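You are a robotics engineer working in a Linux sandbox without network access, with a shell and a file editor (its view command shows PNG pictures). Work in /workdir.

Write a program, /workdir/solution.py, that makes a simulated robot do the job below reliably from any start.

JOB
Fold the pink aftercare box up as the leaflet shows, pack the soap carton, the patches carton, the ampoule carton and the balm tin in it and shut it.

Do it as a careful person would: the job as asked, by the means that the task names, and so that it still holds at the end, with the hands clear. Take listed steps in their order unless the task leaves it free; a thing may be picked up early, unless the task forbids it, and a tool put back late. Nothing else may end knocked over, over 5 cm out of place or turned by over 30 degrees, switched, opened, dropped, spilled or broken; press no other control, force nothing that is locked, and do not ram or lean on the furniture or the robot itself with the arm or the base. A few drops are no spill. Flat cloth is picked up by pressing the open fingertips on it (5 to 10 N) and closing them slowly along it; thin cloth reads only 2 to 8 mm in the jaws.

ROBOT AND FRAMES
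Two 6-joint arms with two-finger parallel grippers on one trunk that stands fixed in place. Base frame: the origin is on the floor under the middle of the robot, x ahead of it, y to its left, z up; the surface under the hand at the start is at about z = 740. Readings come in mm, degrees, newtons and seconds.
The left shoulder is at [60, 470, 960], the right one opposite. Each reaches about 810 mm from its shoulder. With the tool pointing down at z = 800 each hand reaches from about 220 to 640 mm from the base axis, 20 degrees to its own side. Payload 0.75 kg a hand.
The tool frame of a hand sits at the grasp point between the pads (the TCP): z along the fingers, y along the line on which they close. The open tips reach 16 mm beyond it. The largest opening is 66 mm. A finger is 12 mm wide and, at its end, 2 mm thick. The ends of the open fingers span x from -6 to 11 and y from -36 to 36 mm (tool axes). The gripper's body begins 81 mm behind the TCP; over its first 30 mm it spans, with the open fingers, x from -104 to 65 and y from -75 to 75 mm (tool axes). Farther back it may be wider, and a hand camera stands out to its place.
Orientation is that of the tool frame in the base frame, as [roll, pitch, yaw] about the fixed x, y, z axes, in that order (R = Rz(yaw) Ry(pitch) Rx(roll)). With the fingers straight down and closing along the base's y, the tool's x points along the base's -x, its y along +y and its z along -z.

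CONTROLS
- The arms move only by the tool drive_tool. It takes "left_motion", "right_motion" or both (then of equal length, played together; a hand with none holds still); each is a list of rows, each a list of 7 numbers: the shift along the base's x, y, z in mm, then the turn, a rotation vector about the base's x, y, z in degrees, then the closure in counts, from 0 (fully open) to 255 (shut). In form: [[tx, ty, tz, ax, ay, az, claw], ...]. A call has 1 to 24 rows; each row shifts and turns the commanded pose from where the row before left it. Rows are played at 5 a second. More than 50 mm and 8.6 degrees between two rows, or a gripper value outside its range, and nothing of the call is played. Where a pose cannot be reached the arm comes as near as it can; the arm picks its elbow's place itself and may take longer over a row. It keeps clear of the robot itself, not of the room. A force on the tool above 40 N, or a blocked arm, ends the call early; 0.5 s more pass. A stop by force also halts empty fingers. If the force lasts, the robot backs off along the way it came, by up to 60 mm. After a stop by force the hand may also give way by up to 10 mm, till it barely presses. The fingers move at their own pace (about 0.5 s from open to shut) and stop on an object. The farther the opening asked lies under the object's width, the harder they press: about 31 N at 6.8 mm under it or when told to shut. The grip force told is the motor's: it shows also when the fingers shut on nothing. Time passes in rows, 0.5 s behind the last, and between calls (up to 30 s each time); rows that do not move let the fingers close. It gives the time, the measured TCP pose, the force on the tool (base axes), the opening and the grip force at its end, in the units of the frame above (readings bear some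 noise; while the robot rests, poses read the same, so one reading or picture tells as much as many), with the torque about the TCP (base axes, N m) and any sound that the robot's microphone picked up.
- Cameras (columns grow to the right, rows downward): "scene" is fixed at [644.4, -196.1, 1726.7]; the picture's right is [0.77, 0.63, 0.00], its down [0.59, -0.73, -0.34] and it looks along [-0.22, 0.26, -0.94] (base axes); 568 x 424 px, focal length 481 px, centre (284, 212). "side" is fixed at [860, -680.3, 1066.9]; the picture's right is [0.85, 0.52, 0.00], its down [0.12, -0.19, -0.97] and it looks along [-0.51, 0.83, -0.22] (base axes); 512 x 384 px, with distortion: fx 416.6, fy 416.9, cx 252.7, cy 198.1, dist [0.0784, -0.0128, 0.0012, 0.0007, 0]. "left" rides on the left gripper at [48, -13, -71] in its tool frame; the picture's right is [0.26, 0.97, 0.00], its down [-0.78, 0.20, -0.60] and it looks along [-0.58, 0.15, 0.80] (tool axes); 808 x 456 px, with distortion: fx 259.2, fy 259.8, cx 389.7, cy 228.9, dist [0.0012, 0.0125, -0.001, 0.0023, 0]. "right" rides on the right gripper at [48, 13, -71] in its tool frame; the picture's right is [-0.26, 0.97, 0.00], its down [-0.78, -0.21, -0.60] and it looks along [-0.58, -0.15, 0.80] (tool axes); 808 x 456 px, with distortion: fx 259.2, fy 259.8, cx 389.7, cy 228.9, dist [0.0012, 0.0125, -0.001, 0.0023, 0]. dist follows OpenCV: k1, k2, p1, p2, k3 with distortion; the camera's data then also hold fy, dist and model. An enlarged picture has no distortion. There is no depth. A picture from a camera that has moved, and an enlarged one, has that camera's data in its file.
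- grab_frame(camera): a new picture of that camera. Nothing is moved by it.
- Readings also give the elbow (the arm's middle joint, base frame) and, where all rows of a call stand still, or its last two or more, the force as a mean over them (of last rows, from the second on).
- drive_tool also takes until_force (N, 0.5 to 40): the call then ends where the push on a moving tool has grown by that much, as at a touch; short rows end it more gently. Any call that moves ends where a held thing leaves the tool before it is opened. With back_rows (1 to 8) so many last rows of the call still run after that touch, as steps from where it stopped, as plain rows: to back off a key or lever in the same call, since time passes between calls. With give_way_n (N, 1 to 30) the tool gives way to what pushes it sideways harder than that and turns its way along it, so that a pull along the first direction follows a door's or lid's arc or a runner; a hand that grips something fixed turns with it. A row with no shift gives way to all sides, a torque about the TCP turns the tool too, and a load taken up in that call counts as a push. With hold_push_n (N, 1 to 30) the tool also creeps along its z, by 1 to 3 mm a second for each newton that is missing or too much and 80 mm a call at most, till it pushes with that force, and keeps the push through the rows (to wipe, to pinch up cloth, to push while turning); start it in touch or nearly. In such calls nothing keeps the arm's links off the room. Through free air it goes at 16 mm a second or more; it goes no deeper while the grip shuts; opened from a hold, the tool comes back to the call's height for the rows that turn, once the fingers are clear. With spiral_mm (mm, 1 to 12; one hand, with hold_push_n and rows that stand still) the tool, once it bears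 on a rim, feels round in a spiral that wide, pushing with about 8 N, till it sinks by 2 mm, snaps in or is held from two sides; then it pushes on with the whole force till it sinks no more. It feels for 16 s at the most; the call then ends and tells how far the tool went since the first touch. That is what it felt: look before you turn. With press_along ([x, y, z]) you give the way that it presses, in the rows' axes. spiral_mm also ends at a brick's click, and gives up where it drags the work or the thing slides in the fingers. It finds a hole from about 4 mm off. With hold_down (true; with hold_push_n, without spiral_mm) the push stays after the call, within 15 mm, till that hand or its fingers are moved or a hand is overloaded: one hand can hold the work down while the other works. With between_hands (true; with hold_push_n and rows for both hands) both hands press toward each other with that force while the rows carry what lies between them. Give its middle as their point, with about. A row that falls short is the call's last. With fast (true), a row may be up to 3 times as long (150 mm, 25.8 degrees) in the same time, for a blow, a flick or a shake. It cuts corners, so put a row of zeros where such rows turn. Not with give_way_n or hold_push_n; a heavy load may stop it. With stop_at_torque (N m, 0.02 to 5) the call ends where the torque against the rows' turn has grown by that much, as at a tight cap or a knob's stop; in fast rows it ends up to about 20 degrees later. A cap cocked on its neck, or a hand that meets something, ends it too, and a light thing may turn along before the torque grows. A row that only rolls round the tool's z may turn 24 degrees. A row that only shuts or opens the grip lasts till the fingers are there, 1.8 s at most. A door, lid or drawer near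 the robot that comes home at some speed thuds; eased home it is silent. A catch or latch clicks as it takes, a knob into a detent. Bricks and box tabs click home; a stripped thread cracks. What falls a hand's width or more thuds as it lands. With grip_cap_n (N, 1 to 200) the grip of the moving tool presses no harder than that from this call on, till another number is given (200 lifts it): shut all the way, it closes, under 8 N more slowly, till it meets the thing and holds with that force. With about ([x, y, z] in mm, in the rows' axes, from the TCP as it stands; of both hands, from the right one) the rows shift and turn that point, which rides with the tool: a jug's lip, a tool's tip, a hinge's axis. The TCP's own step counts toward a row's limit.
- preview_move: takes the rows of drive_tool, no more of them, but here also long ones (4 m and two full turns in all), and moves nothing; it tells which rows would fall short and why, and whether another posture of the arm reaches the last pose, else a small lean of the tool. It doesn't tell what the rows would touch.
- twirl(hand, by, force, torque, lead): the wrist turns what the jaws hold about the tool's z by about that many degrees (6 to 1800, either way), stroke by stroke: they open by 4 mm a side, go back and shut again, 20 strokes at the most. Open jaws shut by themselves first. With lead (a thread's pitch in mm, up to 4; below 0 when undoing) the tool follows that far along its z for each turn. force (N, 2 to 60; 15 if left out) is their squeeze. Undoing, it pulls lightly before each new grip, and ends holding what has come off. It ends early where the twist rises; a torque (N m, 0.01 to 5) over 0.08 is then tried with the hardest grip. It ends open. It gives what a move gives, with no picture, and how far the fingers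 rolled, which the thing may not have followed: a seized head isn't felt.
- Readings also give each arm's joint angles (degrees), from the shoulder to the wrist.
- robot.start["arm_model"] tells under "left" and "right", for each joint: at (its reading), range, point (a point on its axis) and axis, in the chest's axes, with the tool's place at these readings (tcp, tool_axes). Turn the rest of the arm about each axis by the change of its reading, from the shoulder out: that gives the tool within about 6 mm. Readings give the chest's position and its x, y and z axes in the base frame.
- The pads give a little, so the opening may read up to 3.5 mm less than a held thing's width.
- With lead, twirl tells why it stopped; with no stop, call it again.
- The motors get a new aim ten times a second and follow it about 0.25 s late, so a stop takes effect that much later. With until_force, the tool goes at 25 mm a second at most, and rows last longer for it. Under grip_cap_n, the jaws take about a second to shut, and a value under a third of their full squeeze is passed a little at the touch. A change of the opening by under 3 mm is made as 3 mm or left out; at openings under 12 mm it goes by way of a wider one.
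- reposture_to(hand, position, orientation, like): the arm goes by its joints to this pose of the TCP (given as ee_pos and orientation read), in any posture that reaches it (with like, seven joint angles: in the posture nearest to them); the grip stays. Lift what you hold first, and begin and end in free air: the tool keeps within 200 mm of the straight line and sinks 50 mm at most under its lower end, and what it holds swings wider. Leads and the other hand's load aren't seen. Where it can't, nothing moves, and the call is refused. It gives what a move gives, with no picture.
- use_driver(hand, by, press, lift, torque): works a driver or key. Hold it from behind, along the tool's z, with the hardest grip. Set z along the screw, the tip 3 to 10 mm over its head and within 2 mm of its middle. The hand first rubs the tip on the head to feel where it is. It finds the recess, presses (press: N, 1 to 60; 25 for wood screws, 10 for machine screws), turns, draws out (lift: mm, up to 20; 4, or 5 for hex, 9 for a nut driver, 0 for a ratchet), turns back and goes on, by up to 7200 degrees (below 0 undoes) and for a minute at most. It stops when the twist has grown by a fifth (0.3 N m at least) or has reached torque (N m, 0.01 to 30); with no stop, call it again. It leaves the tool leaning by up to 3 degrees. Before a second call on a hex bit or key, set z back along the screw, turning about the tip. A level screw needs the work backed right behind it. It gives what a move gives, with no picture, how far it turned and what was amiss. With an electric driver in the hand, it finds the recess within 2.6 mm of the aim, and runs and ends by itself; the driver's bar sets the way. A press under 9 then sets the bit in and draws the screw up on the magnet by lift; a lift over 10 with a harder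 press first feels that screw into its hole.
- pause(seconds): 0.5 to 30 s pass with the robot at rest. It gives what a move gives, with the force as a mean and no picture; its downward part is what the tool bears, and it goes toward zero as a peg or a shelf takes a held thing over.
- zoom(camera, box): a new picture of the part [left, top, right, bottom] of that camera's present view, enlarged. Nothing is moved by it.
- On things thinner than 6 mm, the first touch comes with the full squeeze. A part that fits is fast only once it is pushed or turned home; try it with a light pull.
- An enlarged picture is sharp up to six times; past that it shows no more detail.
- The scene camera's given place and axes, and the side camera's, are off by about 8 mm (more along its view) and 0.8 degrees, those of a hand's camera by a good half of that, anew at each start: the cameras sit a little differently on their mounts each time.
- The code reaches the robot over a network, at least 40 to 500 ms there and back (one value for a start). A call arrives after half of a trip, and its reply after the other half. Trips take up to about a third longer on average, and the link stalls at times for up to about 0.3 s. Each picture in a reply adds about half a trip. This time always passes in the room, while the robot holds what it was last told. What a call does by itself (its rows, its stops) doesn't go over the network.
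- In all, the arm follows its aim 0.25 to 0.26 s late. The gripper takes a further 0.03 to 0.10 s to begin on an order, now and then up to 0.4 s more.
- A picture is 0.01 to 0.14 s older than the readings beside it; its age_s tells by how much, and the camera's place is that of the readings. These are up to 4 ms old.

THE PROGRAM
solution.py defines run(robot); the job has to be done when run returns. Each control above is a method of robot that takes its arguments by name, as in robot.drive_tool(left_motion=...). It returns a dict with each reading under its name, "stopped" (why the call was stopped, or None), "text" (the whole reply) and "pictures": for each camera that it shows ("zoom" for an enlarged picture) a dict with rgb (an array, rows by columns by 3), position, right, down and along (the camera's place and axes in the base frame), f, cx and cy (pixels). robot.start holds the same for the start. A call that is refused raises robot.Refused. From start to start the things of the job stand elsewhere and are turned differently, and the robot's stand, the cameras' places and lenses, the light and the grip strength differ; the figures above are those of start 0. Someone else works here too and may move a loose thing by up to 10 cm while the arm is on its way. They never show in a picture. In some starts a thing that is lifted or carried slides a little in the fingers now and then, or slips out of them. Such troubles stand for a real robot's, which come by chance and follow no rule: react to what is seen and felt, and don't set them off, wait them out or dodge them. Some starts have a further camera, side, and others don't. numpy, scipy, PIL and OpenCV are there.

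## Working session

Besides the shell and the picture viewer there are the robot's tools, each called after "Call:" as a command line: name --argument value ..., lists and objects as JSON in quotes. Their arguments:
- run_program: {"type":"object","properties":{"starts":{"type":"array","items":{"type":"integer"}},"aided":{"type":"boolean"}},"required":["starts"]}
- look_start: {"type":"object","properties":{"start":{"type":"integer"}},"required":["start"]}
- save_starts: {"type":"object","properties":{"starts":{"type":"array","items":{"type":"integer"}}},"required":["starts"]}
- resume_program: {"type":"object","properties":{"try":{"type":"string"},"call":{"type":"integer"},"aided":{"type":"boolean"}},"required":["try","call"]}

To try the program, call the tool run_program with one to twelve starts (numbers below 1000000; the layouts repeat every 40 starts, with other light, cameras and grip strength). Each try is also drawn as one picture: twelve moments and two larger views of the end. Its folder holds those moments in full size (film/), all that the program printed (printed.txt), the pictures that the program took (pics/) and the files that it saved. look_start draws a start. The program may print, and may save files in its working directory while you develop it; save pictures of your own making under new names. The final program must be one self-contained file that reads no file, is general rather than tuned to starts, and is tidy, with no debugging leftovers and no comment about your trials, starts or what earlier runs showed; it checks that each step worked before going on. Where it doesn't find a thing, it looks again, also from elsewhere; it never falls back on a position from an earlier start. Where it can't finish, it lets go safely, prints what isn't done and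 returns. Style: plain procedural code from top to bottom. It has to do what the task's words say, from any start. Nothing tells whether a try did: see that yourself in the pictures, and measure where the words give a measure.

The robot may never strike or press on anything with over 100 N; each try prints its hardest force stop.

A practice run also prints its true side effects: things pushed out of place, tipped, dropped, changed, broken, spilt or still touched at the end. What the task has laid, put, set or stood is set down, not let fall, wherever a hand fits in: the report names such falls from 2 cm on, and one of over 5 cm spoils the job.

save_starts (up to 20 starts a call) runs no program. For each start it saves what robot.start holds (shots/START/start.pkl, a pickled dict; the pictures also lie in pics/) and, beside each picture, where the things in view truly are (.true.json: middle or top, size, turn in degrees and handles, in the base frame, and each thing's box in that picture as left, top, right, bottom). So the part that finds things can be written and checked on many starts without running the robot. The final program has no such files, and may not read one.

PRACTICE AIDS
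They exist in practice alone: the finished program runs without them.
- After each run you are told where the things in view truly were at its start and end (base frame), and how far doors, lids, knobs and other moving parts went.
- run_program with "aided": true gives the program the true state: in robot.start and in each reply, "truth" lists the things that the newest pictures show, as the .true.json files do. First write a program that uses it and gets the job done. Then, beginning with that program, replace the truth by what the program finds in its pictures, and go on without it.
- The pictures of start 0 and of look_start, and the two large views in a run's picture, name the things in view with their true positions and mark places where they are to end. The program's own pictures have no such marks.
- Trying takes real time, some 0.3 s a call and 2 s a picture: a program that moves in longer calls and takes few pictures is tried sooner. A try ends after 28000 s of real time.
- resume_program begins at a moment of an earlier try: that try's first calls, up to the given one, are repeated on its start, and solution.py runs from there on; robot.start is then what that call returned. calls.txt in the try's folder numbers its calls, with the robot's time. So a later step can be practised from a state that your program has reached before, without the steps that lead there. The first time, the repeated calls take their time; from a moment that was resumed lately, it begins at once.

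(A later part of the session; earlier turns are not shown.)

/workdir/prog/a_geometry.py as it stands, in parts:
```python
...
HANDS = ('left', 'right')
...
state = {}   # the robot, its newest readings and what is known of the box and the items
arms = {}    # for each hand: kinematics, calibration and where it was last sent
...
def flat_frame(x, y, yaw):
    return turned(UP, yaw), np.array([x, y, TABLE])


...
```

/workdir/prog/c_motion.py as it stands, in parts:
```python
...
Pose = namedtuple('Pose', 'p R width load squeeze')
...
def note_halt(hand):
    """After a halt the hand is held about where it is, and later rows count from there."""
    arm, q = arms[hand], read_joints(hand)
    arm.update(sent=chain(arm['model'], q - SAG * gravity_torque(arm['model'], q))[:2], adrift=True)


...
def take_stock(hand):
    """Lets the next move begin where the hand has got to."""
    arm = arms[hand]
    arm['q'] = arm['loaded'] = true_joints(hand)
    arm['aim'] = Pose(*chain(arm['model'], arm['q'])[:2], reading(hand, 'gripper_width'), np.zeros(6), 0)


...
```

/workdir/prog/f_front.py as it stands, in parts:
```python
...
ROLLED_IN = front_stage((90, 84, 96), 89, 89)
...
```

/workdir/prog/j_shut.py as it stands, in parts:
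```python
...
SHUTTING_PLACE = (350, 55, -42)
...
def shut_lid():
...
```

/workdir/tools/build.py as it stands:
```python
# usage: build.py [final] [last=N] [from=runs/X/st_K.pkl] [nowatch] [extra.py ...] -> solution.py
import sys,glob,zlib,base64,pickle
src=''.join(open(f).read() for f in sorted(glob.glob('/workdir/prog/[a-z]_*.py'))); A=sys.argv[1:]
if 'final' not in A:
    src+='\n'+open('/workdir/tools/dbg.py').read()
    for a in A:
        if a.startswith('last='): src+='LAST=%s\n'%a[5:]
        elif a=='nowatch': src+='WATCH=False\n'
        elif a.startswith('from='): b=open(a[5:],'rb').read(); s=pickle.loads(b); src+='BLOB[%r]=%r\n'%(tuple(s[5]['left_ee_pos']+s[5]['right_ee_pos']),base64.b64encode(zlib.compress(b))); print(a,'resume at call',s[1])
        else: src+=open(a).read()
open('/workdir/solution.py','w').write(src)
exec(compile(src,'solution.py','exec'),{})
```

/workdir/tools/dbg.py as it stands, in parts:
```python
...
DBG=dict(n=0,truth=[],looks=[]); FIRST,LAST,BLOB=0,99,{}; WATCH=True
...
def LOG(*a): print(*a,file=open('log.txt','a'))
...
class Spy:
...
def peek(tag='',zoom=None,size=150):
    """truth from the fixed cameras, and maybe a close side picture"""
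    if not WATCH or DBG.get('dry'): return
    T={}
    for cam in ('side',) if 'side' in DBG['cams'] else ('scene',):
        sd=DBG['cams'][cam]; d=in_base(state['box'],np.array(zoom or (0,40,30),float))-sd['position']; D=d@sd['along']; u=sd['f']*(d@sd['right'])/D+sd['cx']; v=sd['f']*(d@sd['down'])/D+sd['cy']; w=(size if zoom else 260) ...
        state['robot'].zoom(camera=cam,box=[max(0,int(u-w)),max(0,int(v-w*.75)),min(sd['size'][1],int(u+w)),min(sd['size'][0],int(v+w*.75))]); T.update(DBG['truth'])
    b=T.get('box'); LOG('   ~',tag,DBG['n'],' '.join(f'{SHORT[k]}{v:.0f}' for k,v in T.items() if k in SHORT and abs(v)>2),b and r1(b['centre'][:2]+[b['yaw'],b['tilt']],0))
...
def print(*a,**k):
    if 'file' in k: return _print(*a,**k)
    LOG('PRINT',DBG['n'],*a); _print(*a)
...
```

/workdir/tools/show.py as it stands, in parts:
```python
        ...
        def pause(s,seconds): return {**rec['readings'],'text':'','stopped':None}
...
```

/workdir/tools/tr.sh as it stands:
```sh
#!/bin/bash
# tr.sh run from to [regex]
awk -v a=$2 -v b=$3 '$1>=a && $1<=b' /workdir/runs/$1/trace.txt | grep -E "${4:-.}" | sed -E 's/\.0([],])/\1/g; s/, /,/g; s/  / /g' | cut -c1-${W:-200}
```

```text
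truly, parts that move: pink aftercare box inner wall turns from 90 (shut) to 0 (open) degrees: 0 at the start, -0.1 to 130.4 on the way, 87.7 at the end; pink aftercare box right front ear turns from 90 (shut) to 0 (open) degrees: -0 at the start, -13.9 to 133.5 on the way, 89.6 at the end; pink aftercare box wall top turns from 90 (shut) to 0 (open) degrees: -0 at the start, -0.2 to 92.8 on the way, 92.1 at the end; pink aftercare box front wall turns from 90 (shut) to 0 (open) degrees: -0 at the start, -0.2 to 90.5 on the way, 89.5 at the end; pink aftercare box left front ear turns from 90 (shut) to 0 (open) degrees: -0 at the start, -10 to 133.3 on the way, 89.6 at the end; pink aftercare box left side turns from 90 (shut) to 0 (open) degrees: -0 at the start, -0 to 139.4 on the way, 89.6 at the end; pink aftercare box right side turns from 90 (shut) to 0 (open) degrees: -0 at the start, -0 to 141.2 on the way, 89.6 at the end; pink aftercare box back wall turns from 90 (shut) to 0 (open) degrees: -0 at the start, -3.4 to 90.5 on the way, 87.5 at the end
Could not crease the wings: stopped in row 1 (left hand): the force on the tool passed its limit at 41 N (the readings are from after the stop); the commanded pose is now the measured one

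start 141: the program ran to its end; ended at 1723 s after 830 calls; force stops 0; side effects: none; picture: runs/100_start141/film.png
truly, at the start (base frame, mm): pink aftercare box middle [334.0, 142.0, 741.0], turned -44.0 degrees; soap carton middle [465.0, -54.0, 758.0], turned -66.0 degrees; pink aftercare box inside top [335.0, 143.0, 743.0], turned -44.0 degrees; patches carton middle [606.0, -100.0, 757.0], turned -66.0 degrees; ampoule carton middle [565.0, -9.0, 757.0], turned -66.0 degrees; balm tin middle [506.0, -145.0, 757.0], turned -66.0 degrees; pink aftercare box back wall middle [397.0, 209.0, 741.0], turned to -0.0 degrees (shut 90.0, open 0.0); pink aftercare box right back ear middle [478.0, 131.0, 741.0], turned to 0.0 degrees (shut 90.0, open 0.0); pink aftercare box right side middle [415.0, 65.0, 741.0], turned to -0.0 degrees (shut 90.0, open 0.0); pink aftercare box lid middle [458.0, 272.0, 741.0], turned to -0.0 degrees (shut 90.0, open 0.0); pink aftercare box left back ear middle [316.0, 286.0, 741.0], turned to 0.0 degrees (shut 90.0, open 0.0); pink aftercare box left side middle [253.0, 220.0, 741.0], turned to -0.0 degrees (shut 90.0, open 0.0); pink aftercare box front wall middle [270.0, 75.0, 741.0], turned to -0.0 degrees (shut 90.0, open 0.0); pink aftercare box right lid wing middle [533.0, 204.0, 741.0], turned to 0.0 degrees (shut 90.0, open 0.0); pink aftercare box left lid wing middle [387.0, 344.0, 741.0], turned to 0.0 degrees (shut 90.0, open 0.0); pink aftercare box wall top middle [250.0, 55.0, 741.0], turned to -0.0 degrees (shut 90.0, open 0.0)
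truly, at the end (base frame, mm): pink aftercare box middle [341.0, 49.0, 741.0], turned -42.0 degrees; soap carton middle [333.0, 93.0, 753.0], turned -43.0 degrees; pink aftercare box inside top [342.0, 50.0, 743.0], turned -42.0 degrees; patches carton middle [387.0, 53.0, 752.0], turned -41.0 degrees; ampoule carton middle [355.0, 11.0, 752.0], turned -41.0 degrees; balm tin middle [301.0, 54.0, 752.0], turned -51.0 degrees; pink aftercare box left back ear middle [340.0, 135.0, 767.0], turned to 89.4 degrees (shut 90.0, open 0.0); pink aftercare box left lid wing middle [282.0, 107.0, 773.0], turned to 88.1 degrees (shut 90.0, open 0.0); pink aftercare box left side middle [277.0, 106.0, 767.0], turned to 89.7 degrees (shut 90.0, open 0.0); pink aftercare box back wall middle [386.0, 99.0, 767.0], turned to 87.5 degrees (shut 90.0, open 0.0); pink aftercare box lid middle [346.0, 54.0, 792.0], turned to 93.0 degrees (shut 90.0, open 0.0); pink aftercare box right back ear middle [427.0, 57.0, 767.0], turned to 89.4 degrees (shut 90.0, open 0.0); pink aftercare box right front ear middle [342.0, -37.0, 767.0], turned to 89.6 degrees (shut 90.0, open 0.0); pink aftercare box left front ear middle [256.0, 39.0, 767.0], turned to 89.6 degrees (shut 90.0, open 0.0); pink aftercare box wall top middle [299.0, 1.0, 793.0], turned to 88.9 degrees (shut 90.0, open 0.0); pink aftercare box lid flap middle [304.0, 7.0, 770.0], turned to 85.9 degrees (shut 90.0, open 0.0)
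truly, parts that move: pink aftercare box back wall turns from 90 (shut) to 0 (open) degrees: -0 at the start, -1.3 to 90.6 on the way, 87.5 at the end; pink aftercare box right back ear turns from 90 (shut) to 0 (open) degrees: 0 at the start, -22.4 to 143.6 on the way, 89.4 at the end; pink aftercare box right side turns from 90 (shut) to 0 (open) degrees: -0 at the start, -0 to 144.2 on the way, 89.7 at the end; pink aftercare box lid turns from 90 (shut) to 0 (open) degrees: -0 at the start, -0.5 to 93 on the way, 93 at the end; pink aftercare box left back ear turns from 90 (shut) to 0 (open) degrees: 0 at the start, -12.9 to 145.3 on the way, 89.4 at the end; pink aftercare box left side turns from 90 (shut) to 0 (open) degrees: -0 at the start, -0 to 141.3 on the way, 89.7 at the end; pink aftercare box front wall turns from 90 (shut) to 0 (open) degrees: -0 at the start, -0.2 to 90.5 on the way, 89.5 at the end; pink aftercare box right lid wing turns from 90 (shut) to 0 (open) degrees: 0 at the start, 0 to 155.7 on the way, 91.9 at the end
```

```bash
cd /workdir; ls runs/100_start131 ; ls runs/100_start131/pics | wc -l; head -3 runs/100_start131/calls.txt; grep -n grab runs/100_start131/calls.txt | awk '{print NR":"$0}' | sed -n '70,200p' | cut -c1-60 | column -c 200; sed -n 1,30p tools/pics.py; cat tools/sheet.py; python tools/tuck.py 099 | cut -c1-220
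```

```text
calls.txt
film
film.png
pics
printed.txt
solution.py
370
1 1.3 s reposture_to
2 2.9 s reposture_to
3 6.2 s drive_tool
# pics.py run n1 n2 ... : sheet of the pictures taken at these (program) call numbers -> /tmp/a.png
import sys; A=sys.argv[1:]; sys.argv=sys.argv[:1]
exec(open('/workdir/tools/show.py').read())
ims=[]
for a in A:
    if '_' in a: d='/workdir/runs/'+a; continue
    im=cv2.imread(picfile(d,int(a)))[:,:,::-1].copy(); im=cv2.resize(im,(520,int(520*im.shape[0]/im.shape[1]))); cv2.putText(im,a,(5,20),0,.7,(255,0,0),2); ims.append(im)
util.sheet(ims,'/tmp/a.png',2 if len(ims)<5 else 3,1.0)
# sheet.py run n1 n2 ... (file numbers) -> /tmp/a.png
import cv2,numpy as np,glob,os,sys
d='/workdir/runs/'+sys.argv[1]; ims=[]; cols=3
for n in sys.argv[2:]:
    f=glob.glob(f'{d}/pics/{int(n):03d}_*.png')[0]
    im=cv2.resize(cv2.imread(f),(520,293)); cv2.putText(im,os.path.basename(f)[:-4],(5,20),0,.6,(0,0,255),2); ims.append(im)
while len(ims)%cols: ims.append(np.zeros_like(ims[0]))
cv2.imwrite('/tmp/a.png',np.vstack([np.hstack(ims[i:i+cols]) for i in range(0,len(ims),cols)]))
115 rear 71(3) 65(-1) 64(-2) 63(-2) 63(-3) slide -7 bw=92(90) lid=57(58) fl=51(52) | r y -1 -2 -0 0 3 3 1 2 2 -1 -1 z 0 2 3 1 1 1 -1 -1 
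116 rear 72(4) 62(-2) 62(-3) 60(-5) 59(-5) slide -11 bw=91(90) lid=57(57) fl=51(51) | r y -2 -3 -0 2 5 1 2 3 3 2 -2 -2 z 1 6 -2 2 3 3 2 -2 -2 
118 rear 73(4) 63(-2) 63(-2) 62(-3) 60(-5) slide -10 bw=91(90) lid=57(57) fl=48(49) | r y 1 -1 2 3 4 5 3 4 4 3 1 1 z 0 -0 4 2 0 1 1 -1 -1 
119 rear 73(5) 63(-2) 63(-2) 62(-3) 60(-5) slide -9 bw=91(90) lid=58(57) fl=52(52) | r y 0 -1 1 1 3 3 2 2 3 2 -1 -1 z 3 6 -0 2 2 2 2 -1 -1 
120 rear 71(2) 64(-1) 63(-2) 63(-2) 64(-2) slide -4 bw=90(90) lid=58(56) fl=52(53) | r y 1 0 1 1 0 2 -1 3 3 3 2 2 z -1 -1 6 -6 3 0 1 -1 -1 
122 rear 71(3) 63(0) 63(-1) 62(-1) 62(-1) slide -6 bw=90(90) lid=61(59) fl=55(54) | r y -1 1 1 1 2 -1 1 1 1 -1 -1 z -1 5 -3 3 0 0 -1 -1 
123 rear 73(4) 63(0) 64(-0) 62(-2) 61(-2) slide -8 bw=93(90) lid=54(56) fl=53(52) | r y 1 -1 2 2 2 5 3 3 4 4 1 1 z -1 -6 5 1 1 2 2 -2 -2 
124 rear 72(3) 63(-2) 62(-2) 63(-2) 61(-4) slide -8 bw=92(90) lid=56(57) fl=48(48) | r y 0 -1 1 2 2 2 2 -0 1 3 -1 -1 z 0 1 4 3 -2 1 1 -1 -1 
125 rear 71(3) 65(-0) 64(-1) 65(-1) 64(-1) slide -4 bw=92(90) lid=59(60) fl=49(50) | r y -2 -1 -0 2 3 1 1 2 -1 -1 -1 z 0 5 0 1 1 0 -0 -0 
126 rear 72(3) 65(-1) 64(-1) 66(-1) 64(-1) slide -7 bw=91(90) lid=59(60) fl=53(54) | r y 0 -0 -0 2 3 2 2 3 4 2 2 z -2 4 2 -2 -0 0 -2 -2 
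128 rear 73(4) 65(-1) 64(-2) 64(-2) 63(-3) slide -7 bw=92(90) lid=56(57) fl=46(48) | r y -0 -1 0 2 6 4 4 4 4 1 1 z -2 1 1 2 2 2 -1 -1 
129 rear 71(2) 64(-1) 64(-2) 63(-2) 62(-4) slide -6 bw=92(90) lid=57(58) fl=53(53) | r y -3 -2 -1 -1 1 1 1 2 1 -2 -2 z -2 1 3 2 2 2 -2 -2 bash: column: command not found
```

View /workdir/runs/100_start131/film.png

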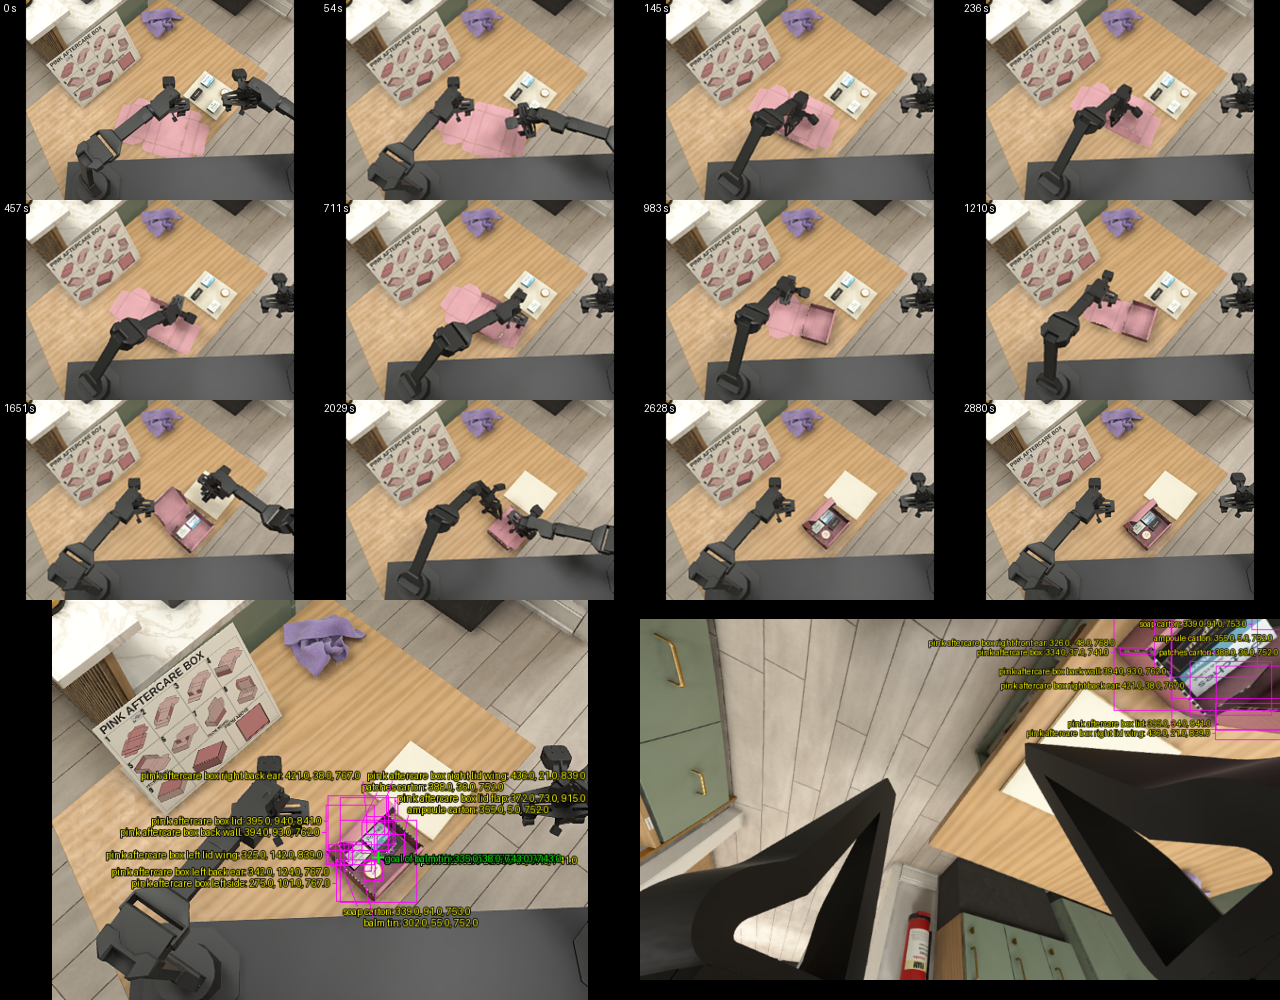

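```bash
cd /workdir && grep grab runs/100_start131/calls.txt | awk '{printf "%d:%s@%d ", NR,$1,$2}' | fold -w 200 | tail -9; ls runs/100_start131/pics | grep png | sort -n | tail -90 | tr '\n' ' ' | sed 's/.png//g'; ls runs/100_start131/film
```

```text
293@653 42:306@683 43:316@710 44:319@716 45:327@734 46:331@743 47:336@754 48:345@781 49:366@824 50:382@868 51:386@877 52:394@892 53:402@914 54:405@917 55:413@938 56:420@957 57:433@987 58:445@1016 59:4
61@1052 60:472@1080 61:476@1089 62:488@1116 63:501@1145 64:516@1178 65:528@1205 66:531@1210 67:543@1239 68:554@1266 69:558@1273 70:563@1283 71:573@1313 72:583@1343 73:590@1354 74:602@1379 75:606@1386 
76:609@1390 77:613@1397 78:617@1402 79:621@1408 80:625@1413 81:629@1419 82:633@1424 83:636@1428 84:639@1432 85:642@1436 86:645@1442 87:651@1453 88:658@1462 89:662@1470 90:665@1474 91:668@1479 92:671@1
485 93:681@1503 94:684@1507 95:687@1511 96:690@1517 97:699@1533 98:702@1537 99:705@1540 100:708@1547 101:714@1560 102:721@1569 103:725@1577 104:728@1581 105:731@1587 106:742@1606 107:745@1610 108:748@
1617 109:757@1633 110:760@1637 111:763@1643 112:769@1655 113:776@1664 114:780@1672 115:783@1676 116:789@1688 117:796@1698 118:801@1705 119:812@1728 120:816@1735 121:828@1765 122:863@1824 123:870@1836 
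124:873@1843 125:876@1849 126:883@1864 127:894@1886 128:898@1892 129:910@1920 130:927@1953 131:930@1957 132:937@1970 133:942@1979 134:946@1986 135:958@2013 136:975@2047 137:982@2059 138:988@2070 139:9
99@2091 140:1003@2098 141:1015@2126 142:1033@2161 143:1037@2169 144:1041@2176 145:1053@2203 146:1070@2237 147:1075@2247 148:1086@2268 149:1090@2274 150:1102@2302 151:1120@2337 152:1123@2342 153:1130@2
355 154:1135@2364 155:1139@2371 156:1151@2398 157:1168@2432 158:1173@2442 159:1184@2463 160:1188@2470 161:1200@2497 162:1218@2532 163:1221@2535 164:1225@2543 165:1229@2549 166:1241@2577 167:1258@2610 
168:1265@2621 169:1271@2632 170:1282@2654 171:1286@2660 172:1298@2688 173:1315@2722 174:1319@2729 175:1323@2736 176:1335@2763 177:1352@2797 178:1356@2805 179:1360@2812 180:1372@2840 181:1389@2873 732_right 743_right 746_right 749_right 752_right 761_right 764_right 767_right 770_right 776_right 784_right 788_right 791_right 794_right 805_right 808_right 811_right 820_right 823_right 826_right 833_right 840_right 844_right 847_right 853_right 860_right 865_right 876_right 880_left 893_right 928_left 936_left 939_left 942_left 949_right 960_right 964_left 976_right 994_left 997_left 1004_left 1009_right 1013_left 1025_right 1043_left 1050_left 1056_right 1067_right 1071_left 1083_right 1102_left 1106_right 1110_left 1122_right 1139_left 1144_right 1156_right 1160_left 1172_right 1190_left 1193_left 1200_left 1205_right 1210_left 1222_right 1239_left 1244_right 1255_right 1259_left 1272_right 1290_left 1293_left 1297_right 1301_left 1313_right 1330_left 1337_left 1344_right 1355_right 1359_left 1371_right 1388_left 1392_right 1396_left 1408_right 1426_left 1430_right 1434_left 1446_right 1463_left 00_0s.png
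01_54s.png
02_145s.png
03_236s.png
04_457s.png
05_711s.png
06_983s.png
07_1210s.png
08_1651s.png
09_2029s.png
10_2628s.png
11_2880s.png
```

```bash
cd /workdir && python tools/sheet.py 100_start131 865 876 880 893 928 936 939 942 949 960 964 976 994 997 1025
```

```text
(no output)
```

View /tmp/a.png

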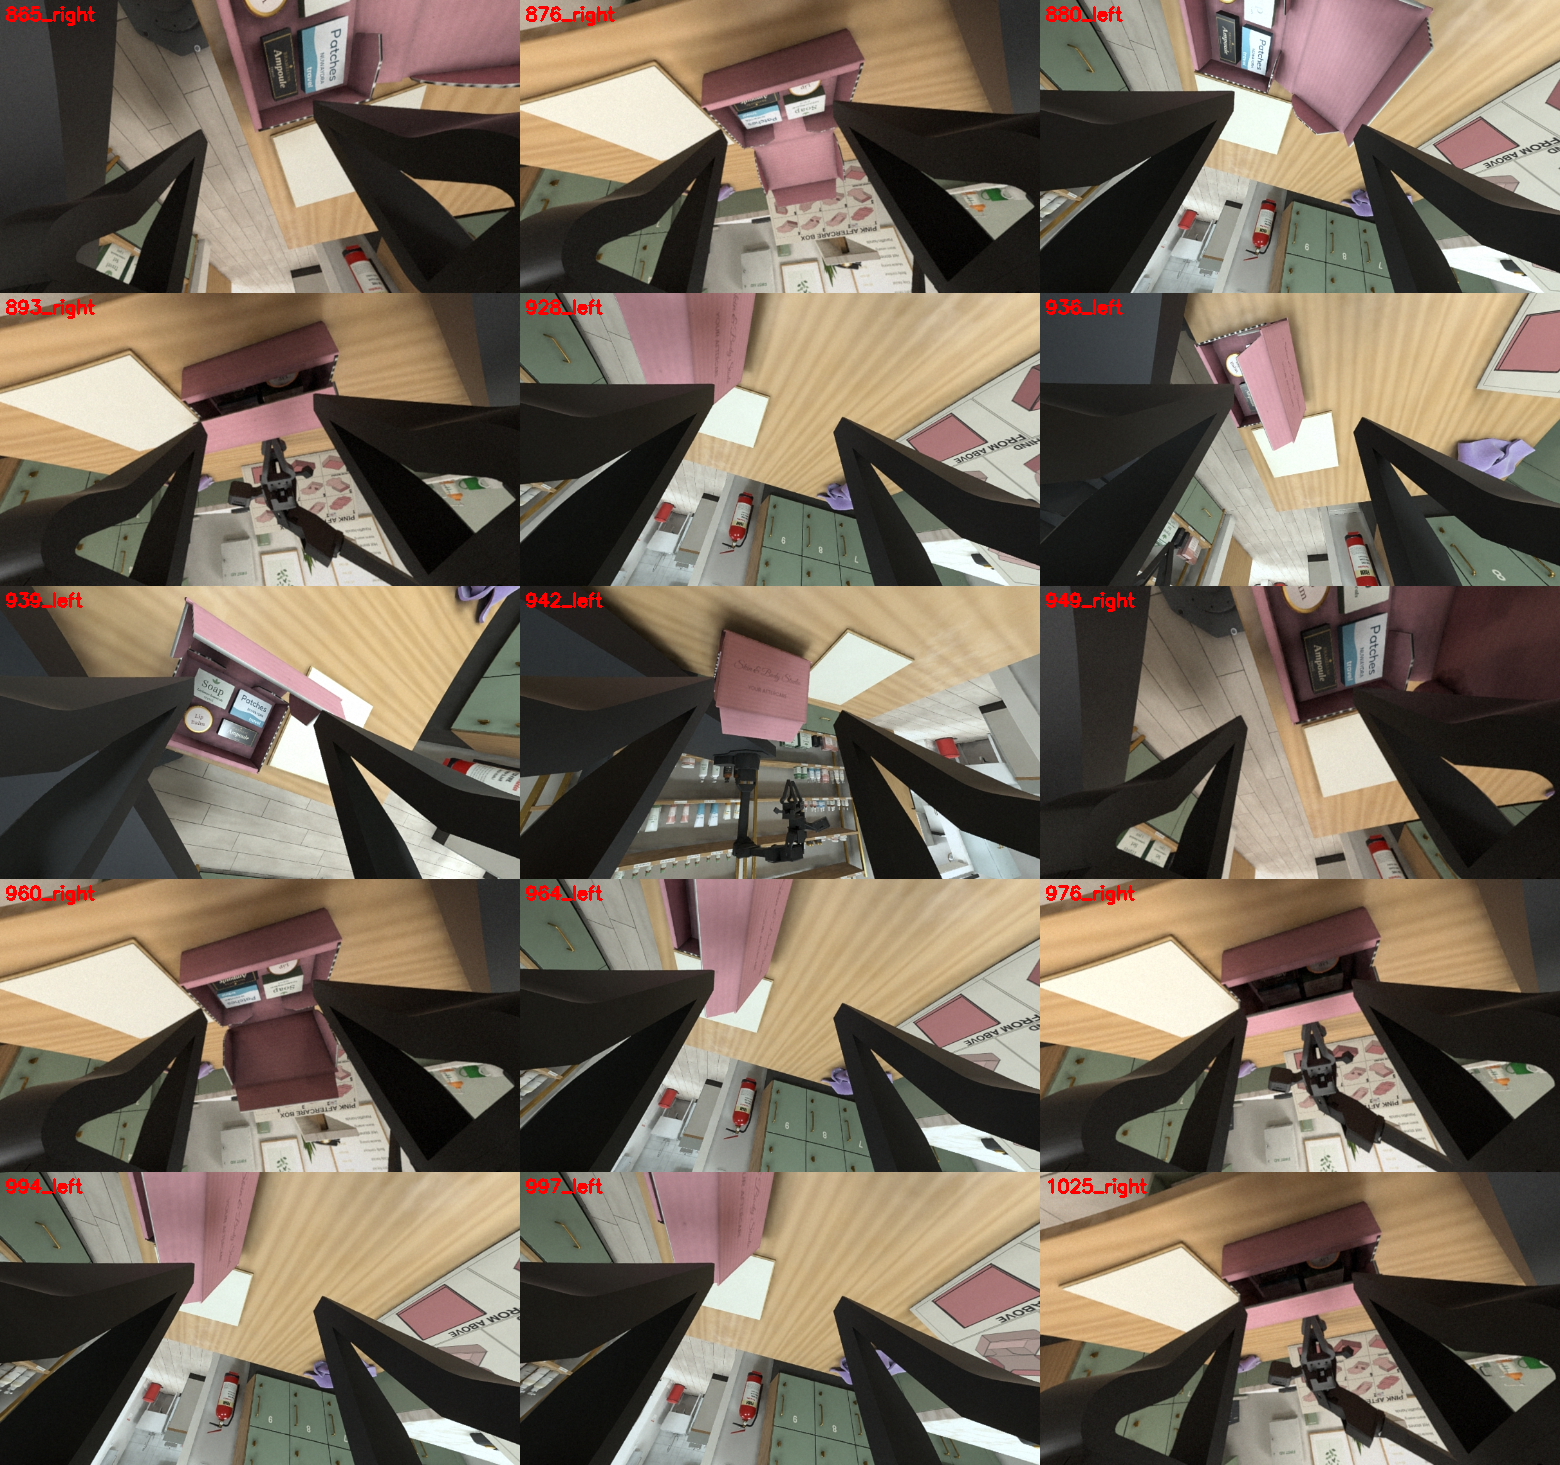

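```bash
cd /workdir && awk '$1>=816 && $1<=864 || $1>=910&&$1<=928 || $1>=958 && $1<=975{printf "%s:%s(%.1f)%s ", $1,$2,$2-p,substr($4,1,1)} {p=$2}' runs/100_start131/calls.txt | fold -w 200; echo; tools/tr.sh 099_start116 822 843 | cut -c1-200; python - <<'EOF'
import cv2
a=cv2.imread('/workdir/runs/100_start131/film/09_2029s.png'); print(a.shape)
h,w=a.shape[:2]; a=a[int(h*.35):int(h*.85),int(w*.45):int(w*.85)]
a=cv2.resize(a,None,fx=456*2/a.shape[0],fy=456*2/a.shape[0],interpolation=cv2.INTER_CUBIC)
import numpy as np
b=np.vstack([cv2.imread('/workdir/runs/100_start131/pics/%s.png'%n) for n in('893_right','976_right')])
cv2.imwrite('/tmp/a.png',np.hstack([a[:912],b]))
EOF
```

```text
816:1735.2(0.2)g 817:1738.5(3.3)d 818:1743.2(4.7)d 819:1744.7(1.5)d 820:1745.9(1.2)d 821:1748.4(2.5)d 822:1753.3(4.9)d 823:1755.6(2.3)d 824:1759.3(3.7)p 825:1761.3(2.0)d 826:1764.1(2.8)d 827:1765.3(1.
2)p 828:1765.4(0.1)g 829:1770.5(5.1)d 830:1771.7(1.2)d 831:1772.8(1.1)d 832:1773.9(1.1)d 833:1775.3(1.4)d 834:1776.8(1.5)d 835:1778.1(1.3)d 836:1779.4(1.3)d 837:1780.9(1.5)d 838:1782.2(1.3)d 839:1783.
4(1.2)d 840:1784.7(1.3)d 841:1786.6(1.9)d 842:1788.1(1.5)d 843:1789.3(1.2)d 844:1790.6(1.3)d 845:1792.1(1.5)d 846:1793.4(1.3)d 847:1794.8(1.4)d 848:1796.0(1.2)d 849:1797.9(1.9)d 850:1799.5(1.6)d 851:1
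800.8(1.3)d 852:1802.0(1.2)d 853:1803.3(1.3)d 854:1804.8(1.5)d 855:1806.1(1.3)d 856:1808.4(2.3)d 857:1813.0(4.6)p 858:1815.3(2.3)d 859:1817.0(1.7)d 860:1820.6(3.6)d 861:1823.1(2.5)d 862:1824.2(1.1)p 8
63:1824.4(0.2)g 864:1827.5(3.1)d 910:1920.2(0.1)g 911:1925.3(5.1)d 912:1926.4(1.1)d 913:1927.5(1.1)d 914:1928.7(1.2)d 915:1930.0(1.3)d 916:1931.5(1.5)d 917:1932.7(1.2)d 918:1934.0(1.3)d 919:1935.5(1.5
)d 920:1937.8(2.3)d 921:1942.5(4.7)p 922:1944.8(2.3)d 923:1946.5(1.7)d 924:1950.0(3.5)d 925:1952.5(2.5)d 926:1953.7(1.2)p 927:1953.8(0.1)g 928:1956.3(2.5)d 958:2013.9(0.1)g 959:2019.0(5.1)d 960:2020.0
(1.0)d 961:2021.2(1.2)d 962:2022.2(1.0)d 963:2023.5(1.3)d 964:2025.0(1.5)d 965:2026.3(1.3)d 966:2027.6(1.3)d 967:2029.1(1.5)d 968:2031.4(2.3)d 969:2036.0(4.6)p 970:2038.3(2.3)d 971:2040.0(1.7)d 972:20
43.5(3.5)d 973:2046.0(2.5)d 974:2047.2(1.2)p 975:2047.4(0.2)g 
822 tuck_flap l [-1.1,46.6,53.5] off [-0.9,-2.4,-2.6] F [8,1,-2] w 47.4/47 g 0.0 r [-0.8,-38.1,103.3] off [-0.8,-2.9,-3.4] F [2,-12,2] w 44.1/44 g 0.9
823 tuck_flap l [-0.8,49.5,54] off [-0.7,-3,-1.6] F [-2,3,3] w 36.6/36 g 1.5 r [-0.5,-31.2,101.3] off [-0.6,-0.3,-0.6] F [1,-14,2] w 44.7/44 g 2.1
824 tuck_flap l [-1.2,50.9,54.1] off [-1.1,-5,-1] F [-7,4,5] w 27.3/26 g 1.8 r [-0.6,-24.3,99.9] off [-0.6,1.5,1.4] F [1,-16,1] w 45.0/44 g 2.4
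825 bear_down r [-0.8,-19.7,99.6] off [-0.8,5.1,5.5] F [-1,-7,5] w 45.3/44 g 3.5
826 bear_down r [1.3,-23.9,92.5] off [1.2,1.1,-1.5] F [-3,-1,3] w 44.4/44 g 1.0
827 bear_down r [2.8,-24.7,86.6] off [2.8,1.9,1.8] F [-3,10,0] w 44.4/44 g 0.8
828 bear_down r [3,-26.1,81.1] off [2.9,2.6,2.9] F [-2,9,0] w 44.4/44 g 1.3
829 bear_down r [2.9,-28.2,74.4] off [2.8,2.8,2.8] F [-1,7,1] w 44.7/44 g 1.8
830 bear_down r [2.4,-31.2,66.8] off [2.3,2.4,2.1] F [0,7,1] w 44.7/44 g 1.7
831 tuck_flap l [-4,50.6,53.3] off [-3.6,-5.3,-4.8] F [5,1,-4] w 26.4/26 g 0.0 r [1.7,-51.1,47.3] off [1.7,-2.4,-1.5] F [2,-5,8] w 65.7/66 g 0.0
832 tuck_flap l [-4,50.6,53.3] off [-3.6,-5.3,-4.8] F [5,1,-3] w 26.4/26 g 0.0 r [1.6,-51,47.2] off [1.6,-2.4,-1.6] F [2,-5,8] w 65.7/66 g 0.4
834 tuck_flap l [-1.3,78.3,74.5] off [-1,-1.4,-2] F [-0,-0,-4] w 56.7/57 g 0.0 r [0.7,-46.5,75] off [0.7,2,3.3] F [0,1,-3] w 65.7/66 g 0.1
835 tuck_flap l [-1.7,109,184.4] off [-1.5,-0.7,-2.1] F [0,-0,-4] w 56.7/57 g 0.0 r [1,-47.1,146.1] off [1,1.3,4.4] F [-1,2,-3] w 65.7/66 g 0.1
836 travel r [200.9,-272.5,244.6] off [-1.8,0.8,0.6] F [1,6,1] w 65.7/66 g 0.0
837 travel l [-39.9,107.8,249.5] off [0.2,-2.1,-0.5] F [8,0,1] w 65.4/66 g 0.2
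838 look l [-40.3,108.9,249.2] off [-0.3,-1,-0.8] F [8,1,1] w 65.4/66 g 0.1 r [200.7,-272.5,244.6] off [-1.9,0.8,0.6] F [-0,5,1] w 65.7/66 g 0.1
840 travel l [-162.5,161.2,243.5] off [-1.6,-1.9,-0.5] F [3,1,1] w 65.4/66 g 0.0
841 travel r [1.6,-118.9,126.7] off [1.6,1.2,-3.3] F [0,1,3] w 65.7/66 g 0.0
842 look l [-163,161.4,242.8] off [-2.1,-1.6,-1.2] F [2,-1,1] w 65.4/66 g 0.0 r [1.6,-118.3,126.7] off [1.6,1.7,-3.3] F [1,1,3] w 65.7/66 g 0.1
(400, 640, 3)
```

View /tmp/a.png

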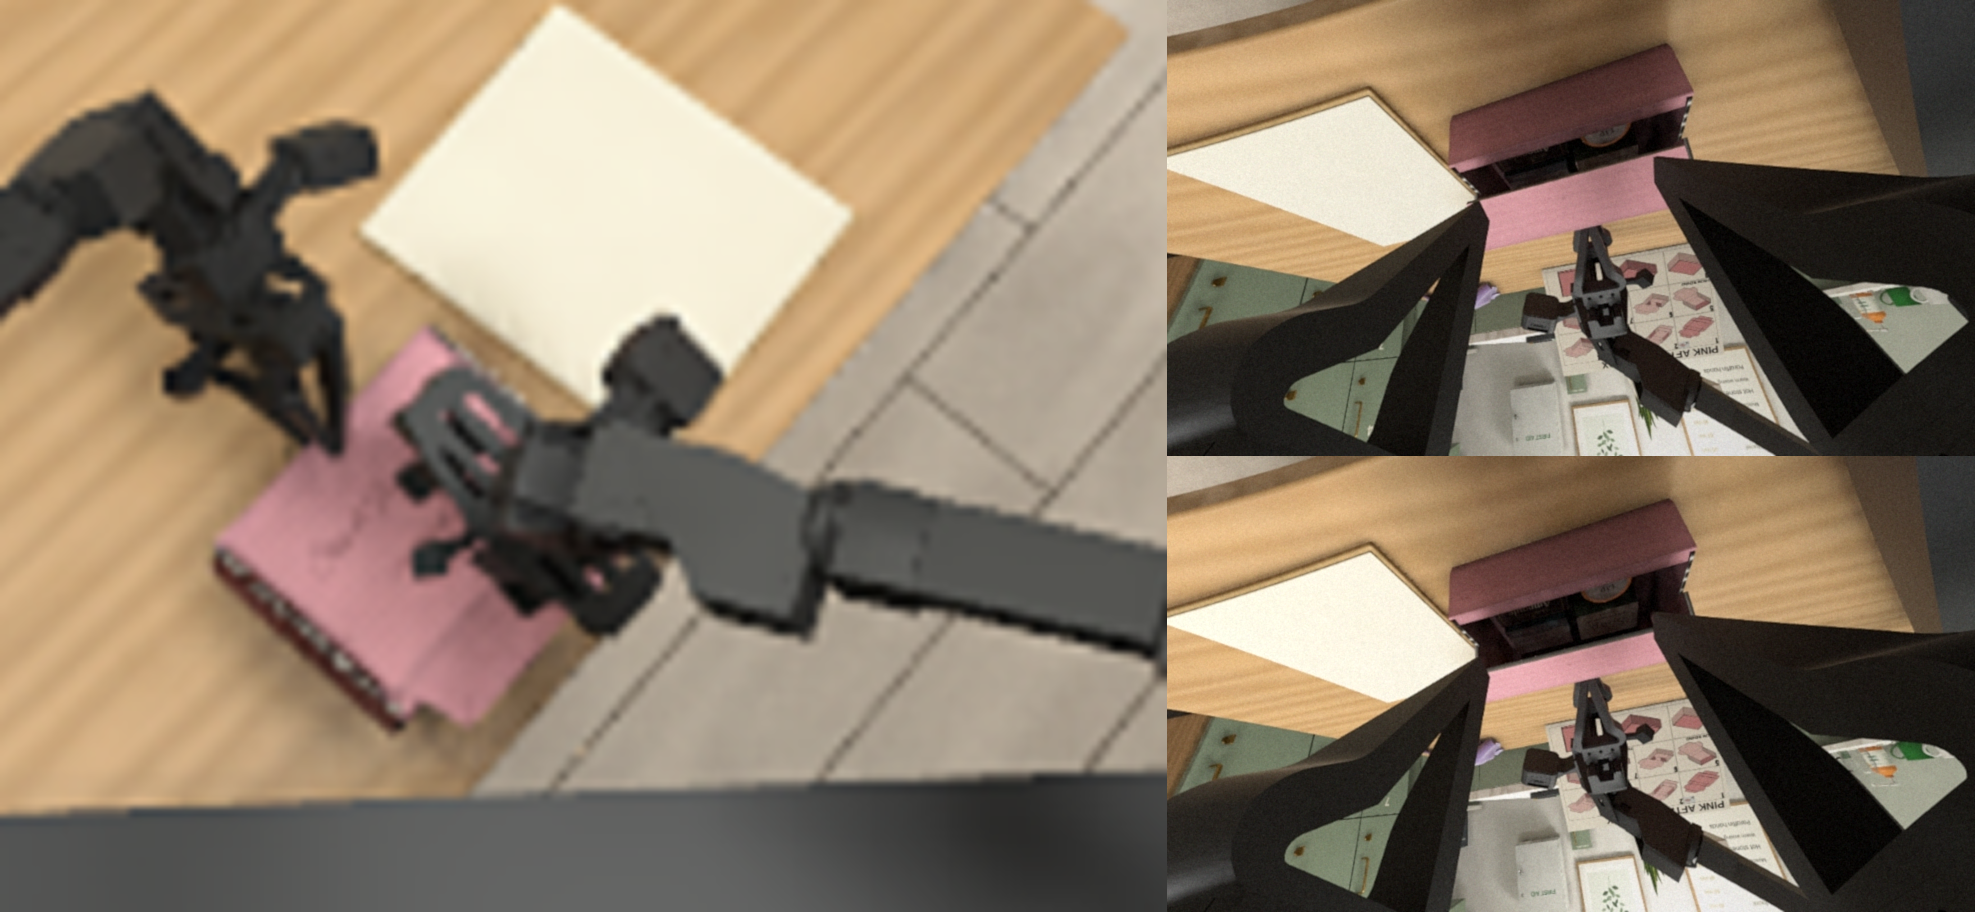

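```bash
cd /workdir && ls runs/100_start131/pics | grep ^000; python tools/build.py last=0
```

```text
000_left.json
000_left.png
000_right.json
000_right.png
000_scene.json
000_scene.png
000_side.json
000_side.png
```

Call:
run_program --starts '[131]' --aided true

```text
start 131: the program ran to its end; ended at 76 s after 40 calls; force stops 0; side effects: none; picture: runs/101_start131/film.png
truly, at the start (base frame, mm): pink aftercare box middle [328.0, 122.0, 741.0], turned -19.0 degrees; soap carton middle [445.0, -97.0, 758.0], turned -42.0 degrees; pink aftercare box inside top [328.0, 124.0, 743.0], turned -19.0 degrees; patches carton middle [593.0, -82.0, 757.0], turned -42.0 degrees; ampoule carton middle [519.0, -15.0, 757.0], turned -42.0 degrees; balm tin middle [519.0, -164.0, 757.0], turned -42.0 degrees; pink aftercare box back wall middle [357.0, 210.0, 741.0], turned to -0.0 degrees (shut 90.0, open 0.0); pink aftercare box left side middle [222.0, 158.0, 741.0], turned to -0.0 degrees (shut 90.0, open 0.0); pink aftercare box front wall middle [298.0, 35.0, 741.0], turned to -0.0 degrees (shut 90.0, open 0.0); pink aftercare box left back ear middle [251.0, 245.0, 741.0], turned to 0.0 degrees (shut 90.0, open 0.0); pink aftercare box right side middle [434.0, 86.0, 741.0], turned to -0.0 degrees (shut 90.0, open 0.0); pink aftercare box right back ear middle [463.0, 173.0, 741.0], turned to 0.0 degrees (shut 90.0, open 0.0); pink aftercare box wall top middle [289.0, 8.0, 741.0], turned to -0.0 degrees (shut 90.0, open 0.0); pink aftercare box left front ear middle [192.0, 71.0, 741.0], turned to -0.0 degrees (shut 90.0, open 0.0); pink aftercare box lid middle [385.0, 292.0, 741.0], turned to -0.0 degrees (shut 90.0, open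 0.0); pink aftercare box right front ear middle [404.0, -1.0, 741.0], turned to -0.0 degrees (shut 90.0, open 0.0)
truly, at the end (base frame, mm): pink aftercare box middle [328.0, 122.0, 741.0], turned -19.0 degrees; soap carton middle [445.0, -97.0, 758.0], turned -42.0 degrees; pink aftercare box inside top [328.0, 124.0, 743.0], turned -19.0 degrees; patches carton middle [593.0, -82.0, 757.0], turned -42.0 degrees; ampoule carton middle [519.0, -15.0, 757.0], turned -42.0 degrees; balm tin middle [519.0, -164.0, 757.0], turned -42.0 degrees; pink aftercare box lid middle [385.0, 292.0, 741.0], turned to -0.0 degrees (shut 90.0, open 0.0); pink aftercare box left lid wing middle [291.0, 327.0, 741.0], turned to 0.0 degrees (shut 90.0, open 0.0); pink aftercare box back wall middle [357.0, 210.0, 741.0], turned to -0.0 degrees (shut 90.0, open 0.0); pink aftercare box left back ear middle [251.0, 245.0, 741.0], turned to 0.0 degrees (shut 90.0, open 0.0); pink aftercare box lid flap middle [412.0, 370.0, 741.0], turned to 0.0 degrees (shut 90.0, open 0.0); pink aftercare box right lid wing middle [482.0, 262.0, 741.0], turned to 0.0 degrees (shut 90.0, open 0.0); pink aftercare box left side middle [222.0, 158.0, 741.0], turned to -0.0 degrees (shut 90.0, open 0.0); pink aftercare box right back ear middle [463.0, 173.0, 741.0], turned to 0.0 degrees (shut 90.0, open 0.0); pink aftercare box right side middle [434.0, 86.0, 741.0], turned to -0.0 degrees (shut 90.0, open 0.0); pink aftercare box front wall middle [298.0, 35.0, 741.0], turned to -0.0 degrees (shut 90.0, open 0.0)
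truly, parts that move: pink aftercare box back wall turns from 90 (shut) to 0 (open) degrees: -0 at the start, -0 to -0 on the way, -0 at the end; pink aftercare box left side turns from 90 (shut) to 0 (open) degrees: -0 at the start, -0 to -0 on the way, -0 at the end; pink aftercare box front wall turns from 90 (shut) to 0 (open) degrees: -0 at the start, -0 to -0 on the way, -0 at the end; pink aftercare box left back ear turns from 90 (shut) to 0 (open) degrees: 0 at the start, 0 to 0 on the way, 0 at the end; pink aftercare box right side turns from 90 (shut) to 0 (open) degrees: -0 at the start, -0 to -0 on the way, -0 at the end; pink aftercare box right back ear turns from 90 (shut) to 0 (open) degrees: 0 at the start, 0 to 0 on the way, 0 at the end; pink aftercare box wall top turns from 90 (shut) to 0 (open) degrees: -0 at the start, -0 to -0 on the way, -0 at the end; pink aftercare box left front ear turns from 90 (shut) to 0 (open) degrees: -0 at the start, -0 to -0 on the way, -0 at the end
```

```bash
cd /workdir && cat runs/101_start131/log.txt; cat > exp/shut131.py <<'EOF'

_go=go
def go(*a,**k):
    _go(*a,**k)
    f=sys._getframe(1).f_code.co_name
    if f in('tuck_flap','bear_down','bend_flap','guide_flap'): peek(f,(0,-30,60),110)
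def run(robot):
    robot=Spy(robot)
    first,_,DBG['cams'],s,a,r=pickle.loads(zlib.decompress(base64.b64decode(list(BLOB.values())[0]))); state.update(s,robot=robot); arms.update(a)
    for h in HANDS: arms[h]['aim']=Pose(*arms[h]['aim'])
    state['readings']=robot.pause(seconds=0.5)
    for h in HANDS: note_halt(h); take_stock(h); arms[h]['last']=(*arms[h]['sent'],0)
    state['box']=flat_frame(*SHUTTING_PLACE); state['clicks']=2
    state['angles'].update(ROLLED_IN,**{'back wall':38,'lid':0,'flap':50,'left wing':89,'right wing':89,'left back ear':85,'right back ear':85})
    try: shut_lid()
    except Trouble as e: LOG('TROUBLE',e)
    peek('end')
EOF
python tools/build.py from=runs/101_start131/st_1.pkl exp/shut131.py
```

```text
STEP 0 find the blank call 2 t 3
  offsets [-0.6,-0.1,0.4,0.7,0.5,1.2,-0.4,-0.4,0.5,2.1,-0.6,-4.6]
END call 39 t 75
   ~ end 40  [328,122,-19,0]
from=runs/101_start131/st_1.pkl resume at call 39
```

Call:
resume_program --try "100_start131" --call 810 --aided true

```text
start 131: the program ran to its end; ended at 1865 s after 79 calls; force stops 0; side effects: none; picture: runs/102_start131/film.png
truly, at the start (base frame, mm): pink aftercare box middle [328.0, 122.0, 741.0], turned -19.0 degrees; soap carton middle [445.0, -97.0, 758.0], turned -42.0 degrees; pink aftercare box inside top [328.0, 124.0, 743.0], turned -19.0 degrees; patches carton middle [593.0, -82.0, 757.0], turned -42.0 degrees; ampoule carton middle [519.0, -15.0, 757.0], turned -42.0 degrees; balm tin middle [519.0, -164.0, 757.0], turned -42.0 degrees; pink aftercare box back wall middle [357.0, 210.0, 741.0], turned to -0.0 degrees (shut 90.0, open 0.0); pink aftercare box left side middle [222.0, 158.0, 741.0], turned to -0.0 degrees (shut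 90.0, open 0.0); pink aftercare box front wall middle [298.0, 35.0, 741.0], turned to -0.0 degrees (shut 90.0, open 0.0); pink aftercare box left back ear middle [251.0, 245.0, 741.0], turned to 0.0 degrees (shut 90.0, open 0.0); pink aftercare box right side middle [434.0, 86.0, 741.0], turned to -0.0 degrees (shut 90.0, open 0.0); pink aftercare box right back ear middle [463.0, 173.0, 741.0], turned to 0.0 degrees (shut 90.0, open 0.0); pink aftercare box wall top middle [289.0, 8.0, 741.0], turned to -0.0 degrees (shut 90.0, open 0.0); pink aftercare box left front ear middle [192.0, 71.0, 741.0], turned to -0.0 degrees (shut 90.0, open 0.0); pink aftercare box lid middle [385.0, 292.0, 741.0], turned to -0.0 degrees (shut 90.0, open 0.0); pink aftercare box right front ear middle [404.0, -1.0, 741.0], turned to -0.0 degrees (shut 90.0, open 0.0)
truly, at the end (base frame, mm): pink aftercare box middle [347.0, 51.0, 741.0], turned -42.0 degrees; soap carton middle [342.0, 95.0, 753.0], turned -42.0 degrees; pink aftercare box inside top [348.0, 52.0, 743.0], turned -42.0 degrees; patches carton middle [395.0, 43.0, 752.0], turned -43.0 degrees; ampoule carton middle [360.0, 11.0, 752.0], turned -42.0 degrees; balm tin middle [305.0, 57.0, 752.0], turned -30.0 degrees; pink aftercare box left back ear middle [346.0, 137.0, 767.0], turned to 89.4 degrees (shut 90.0, open 0.0); pink aftercare box left lid wing middle [289.0, 110.0, 772.0], turned to 87.9 degrees (shut 90.0, open 0.0); pink aftercare box left side middle [283.0, 109.0, 767.0], turned to 89.6 degrees (shut 90.0, open 0.0); pink aftercare box back wall middle [392.0, 101.0, 767.0], turned to 87.6 degrees (shut 90.0, open 0.0); pink aftercare box lid middle [351.0, 56.0, 791.0], turned to 93.5 degrees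 (shut 90.0, open 0.0); pink aftercare box right back ear middle [432.0, 59.0, 767.0], turned to 89.4 degrees (shut 90.0, open 0.0); pink aftercare box left front ear middle [262.0, 43.0, 767.0], turned to 89.6 degrees (shut 90.0, open 0.0); pink aftercare box right front ear middle [346.0, -34.0, 767.0], turned to 89.6 degrees (shut 90.0, open 0.0); pink aftercare box wall top middle [304.0, 4.0, 792.0], turned to 93.4 degrees (shut 90.0, open 0.0); pink aftercare box lid flap middle [309.0, 10.0, 769.0], turned to 84.9 degrees (shut 90.0, open 0.0)
truly, parts that move: pink aftercare box back wall turns from 90 (shut) to 0 (open) degrees: -0 at the start, -3.4 to 90.5 on the way, 87.6 at the end; pink aftercare box left side turns from 90 (shut) to 0 (open) degrees: -0 at the start, -0 to 141 on the way, 89.6 at the end; pink aftercare box front wall turns from 90 (shut) to 0 (open) degrees: -0 at the start, -0.2 to 90.7 on the way, 89.5 at the end; pink aftercare box left back ear turns from 90 (shut) to 0 (open) degrees: 0 at the start, -12.6 to 145.6 on the way, 89.4 at the end; pink aftercare box right side turns from 90 (shut) to 0 (open) degrees: -0 at the start, -0 to 141 on the way, 89.6 at the end; pink aftercare box right back ear turns from 90 (shut) to 0 (open) degrees: 0 at the start, -13.4 to 146.9 on the way, 89.4 at the end; pink aftercare box wall top turns from 90 (shut) to 0 (open) degrees: -0 at the start, -0.5 to 93.4 on the way, 93.4 at the end; pink aftercare box left front ear turns from 90 (shut) to 0 (open) degrees: -0 at the start, -12.6 to 132.8 on the way, 89.6 at the end
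```

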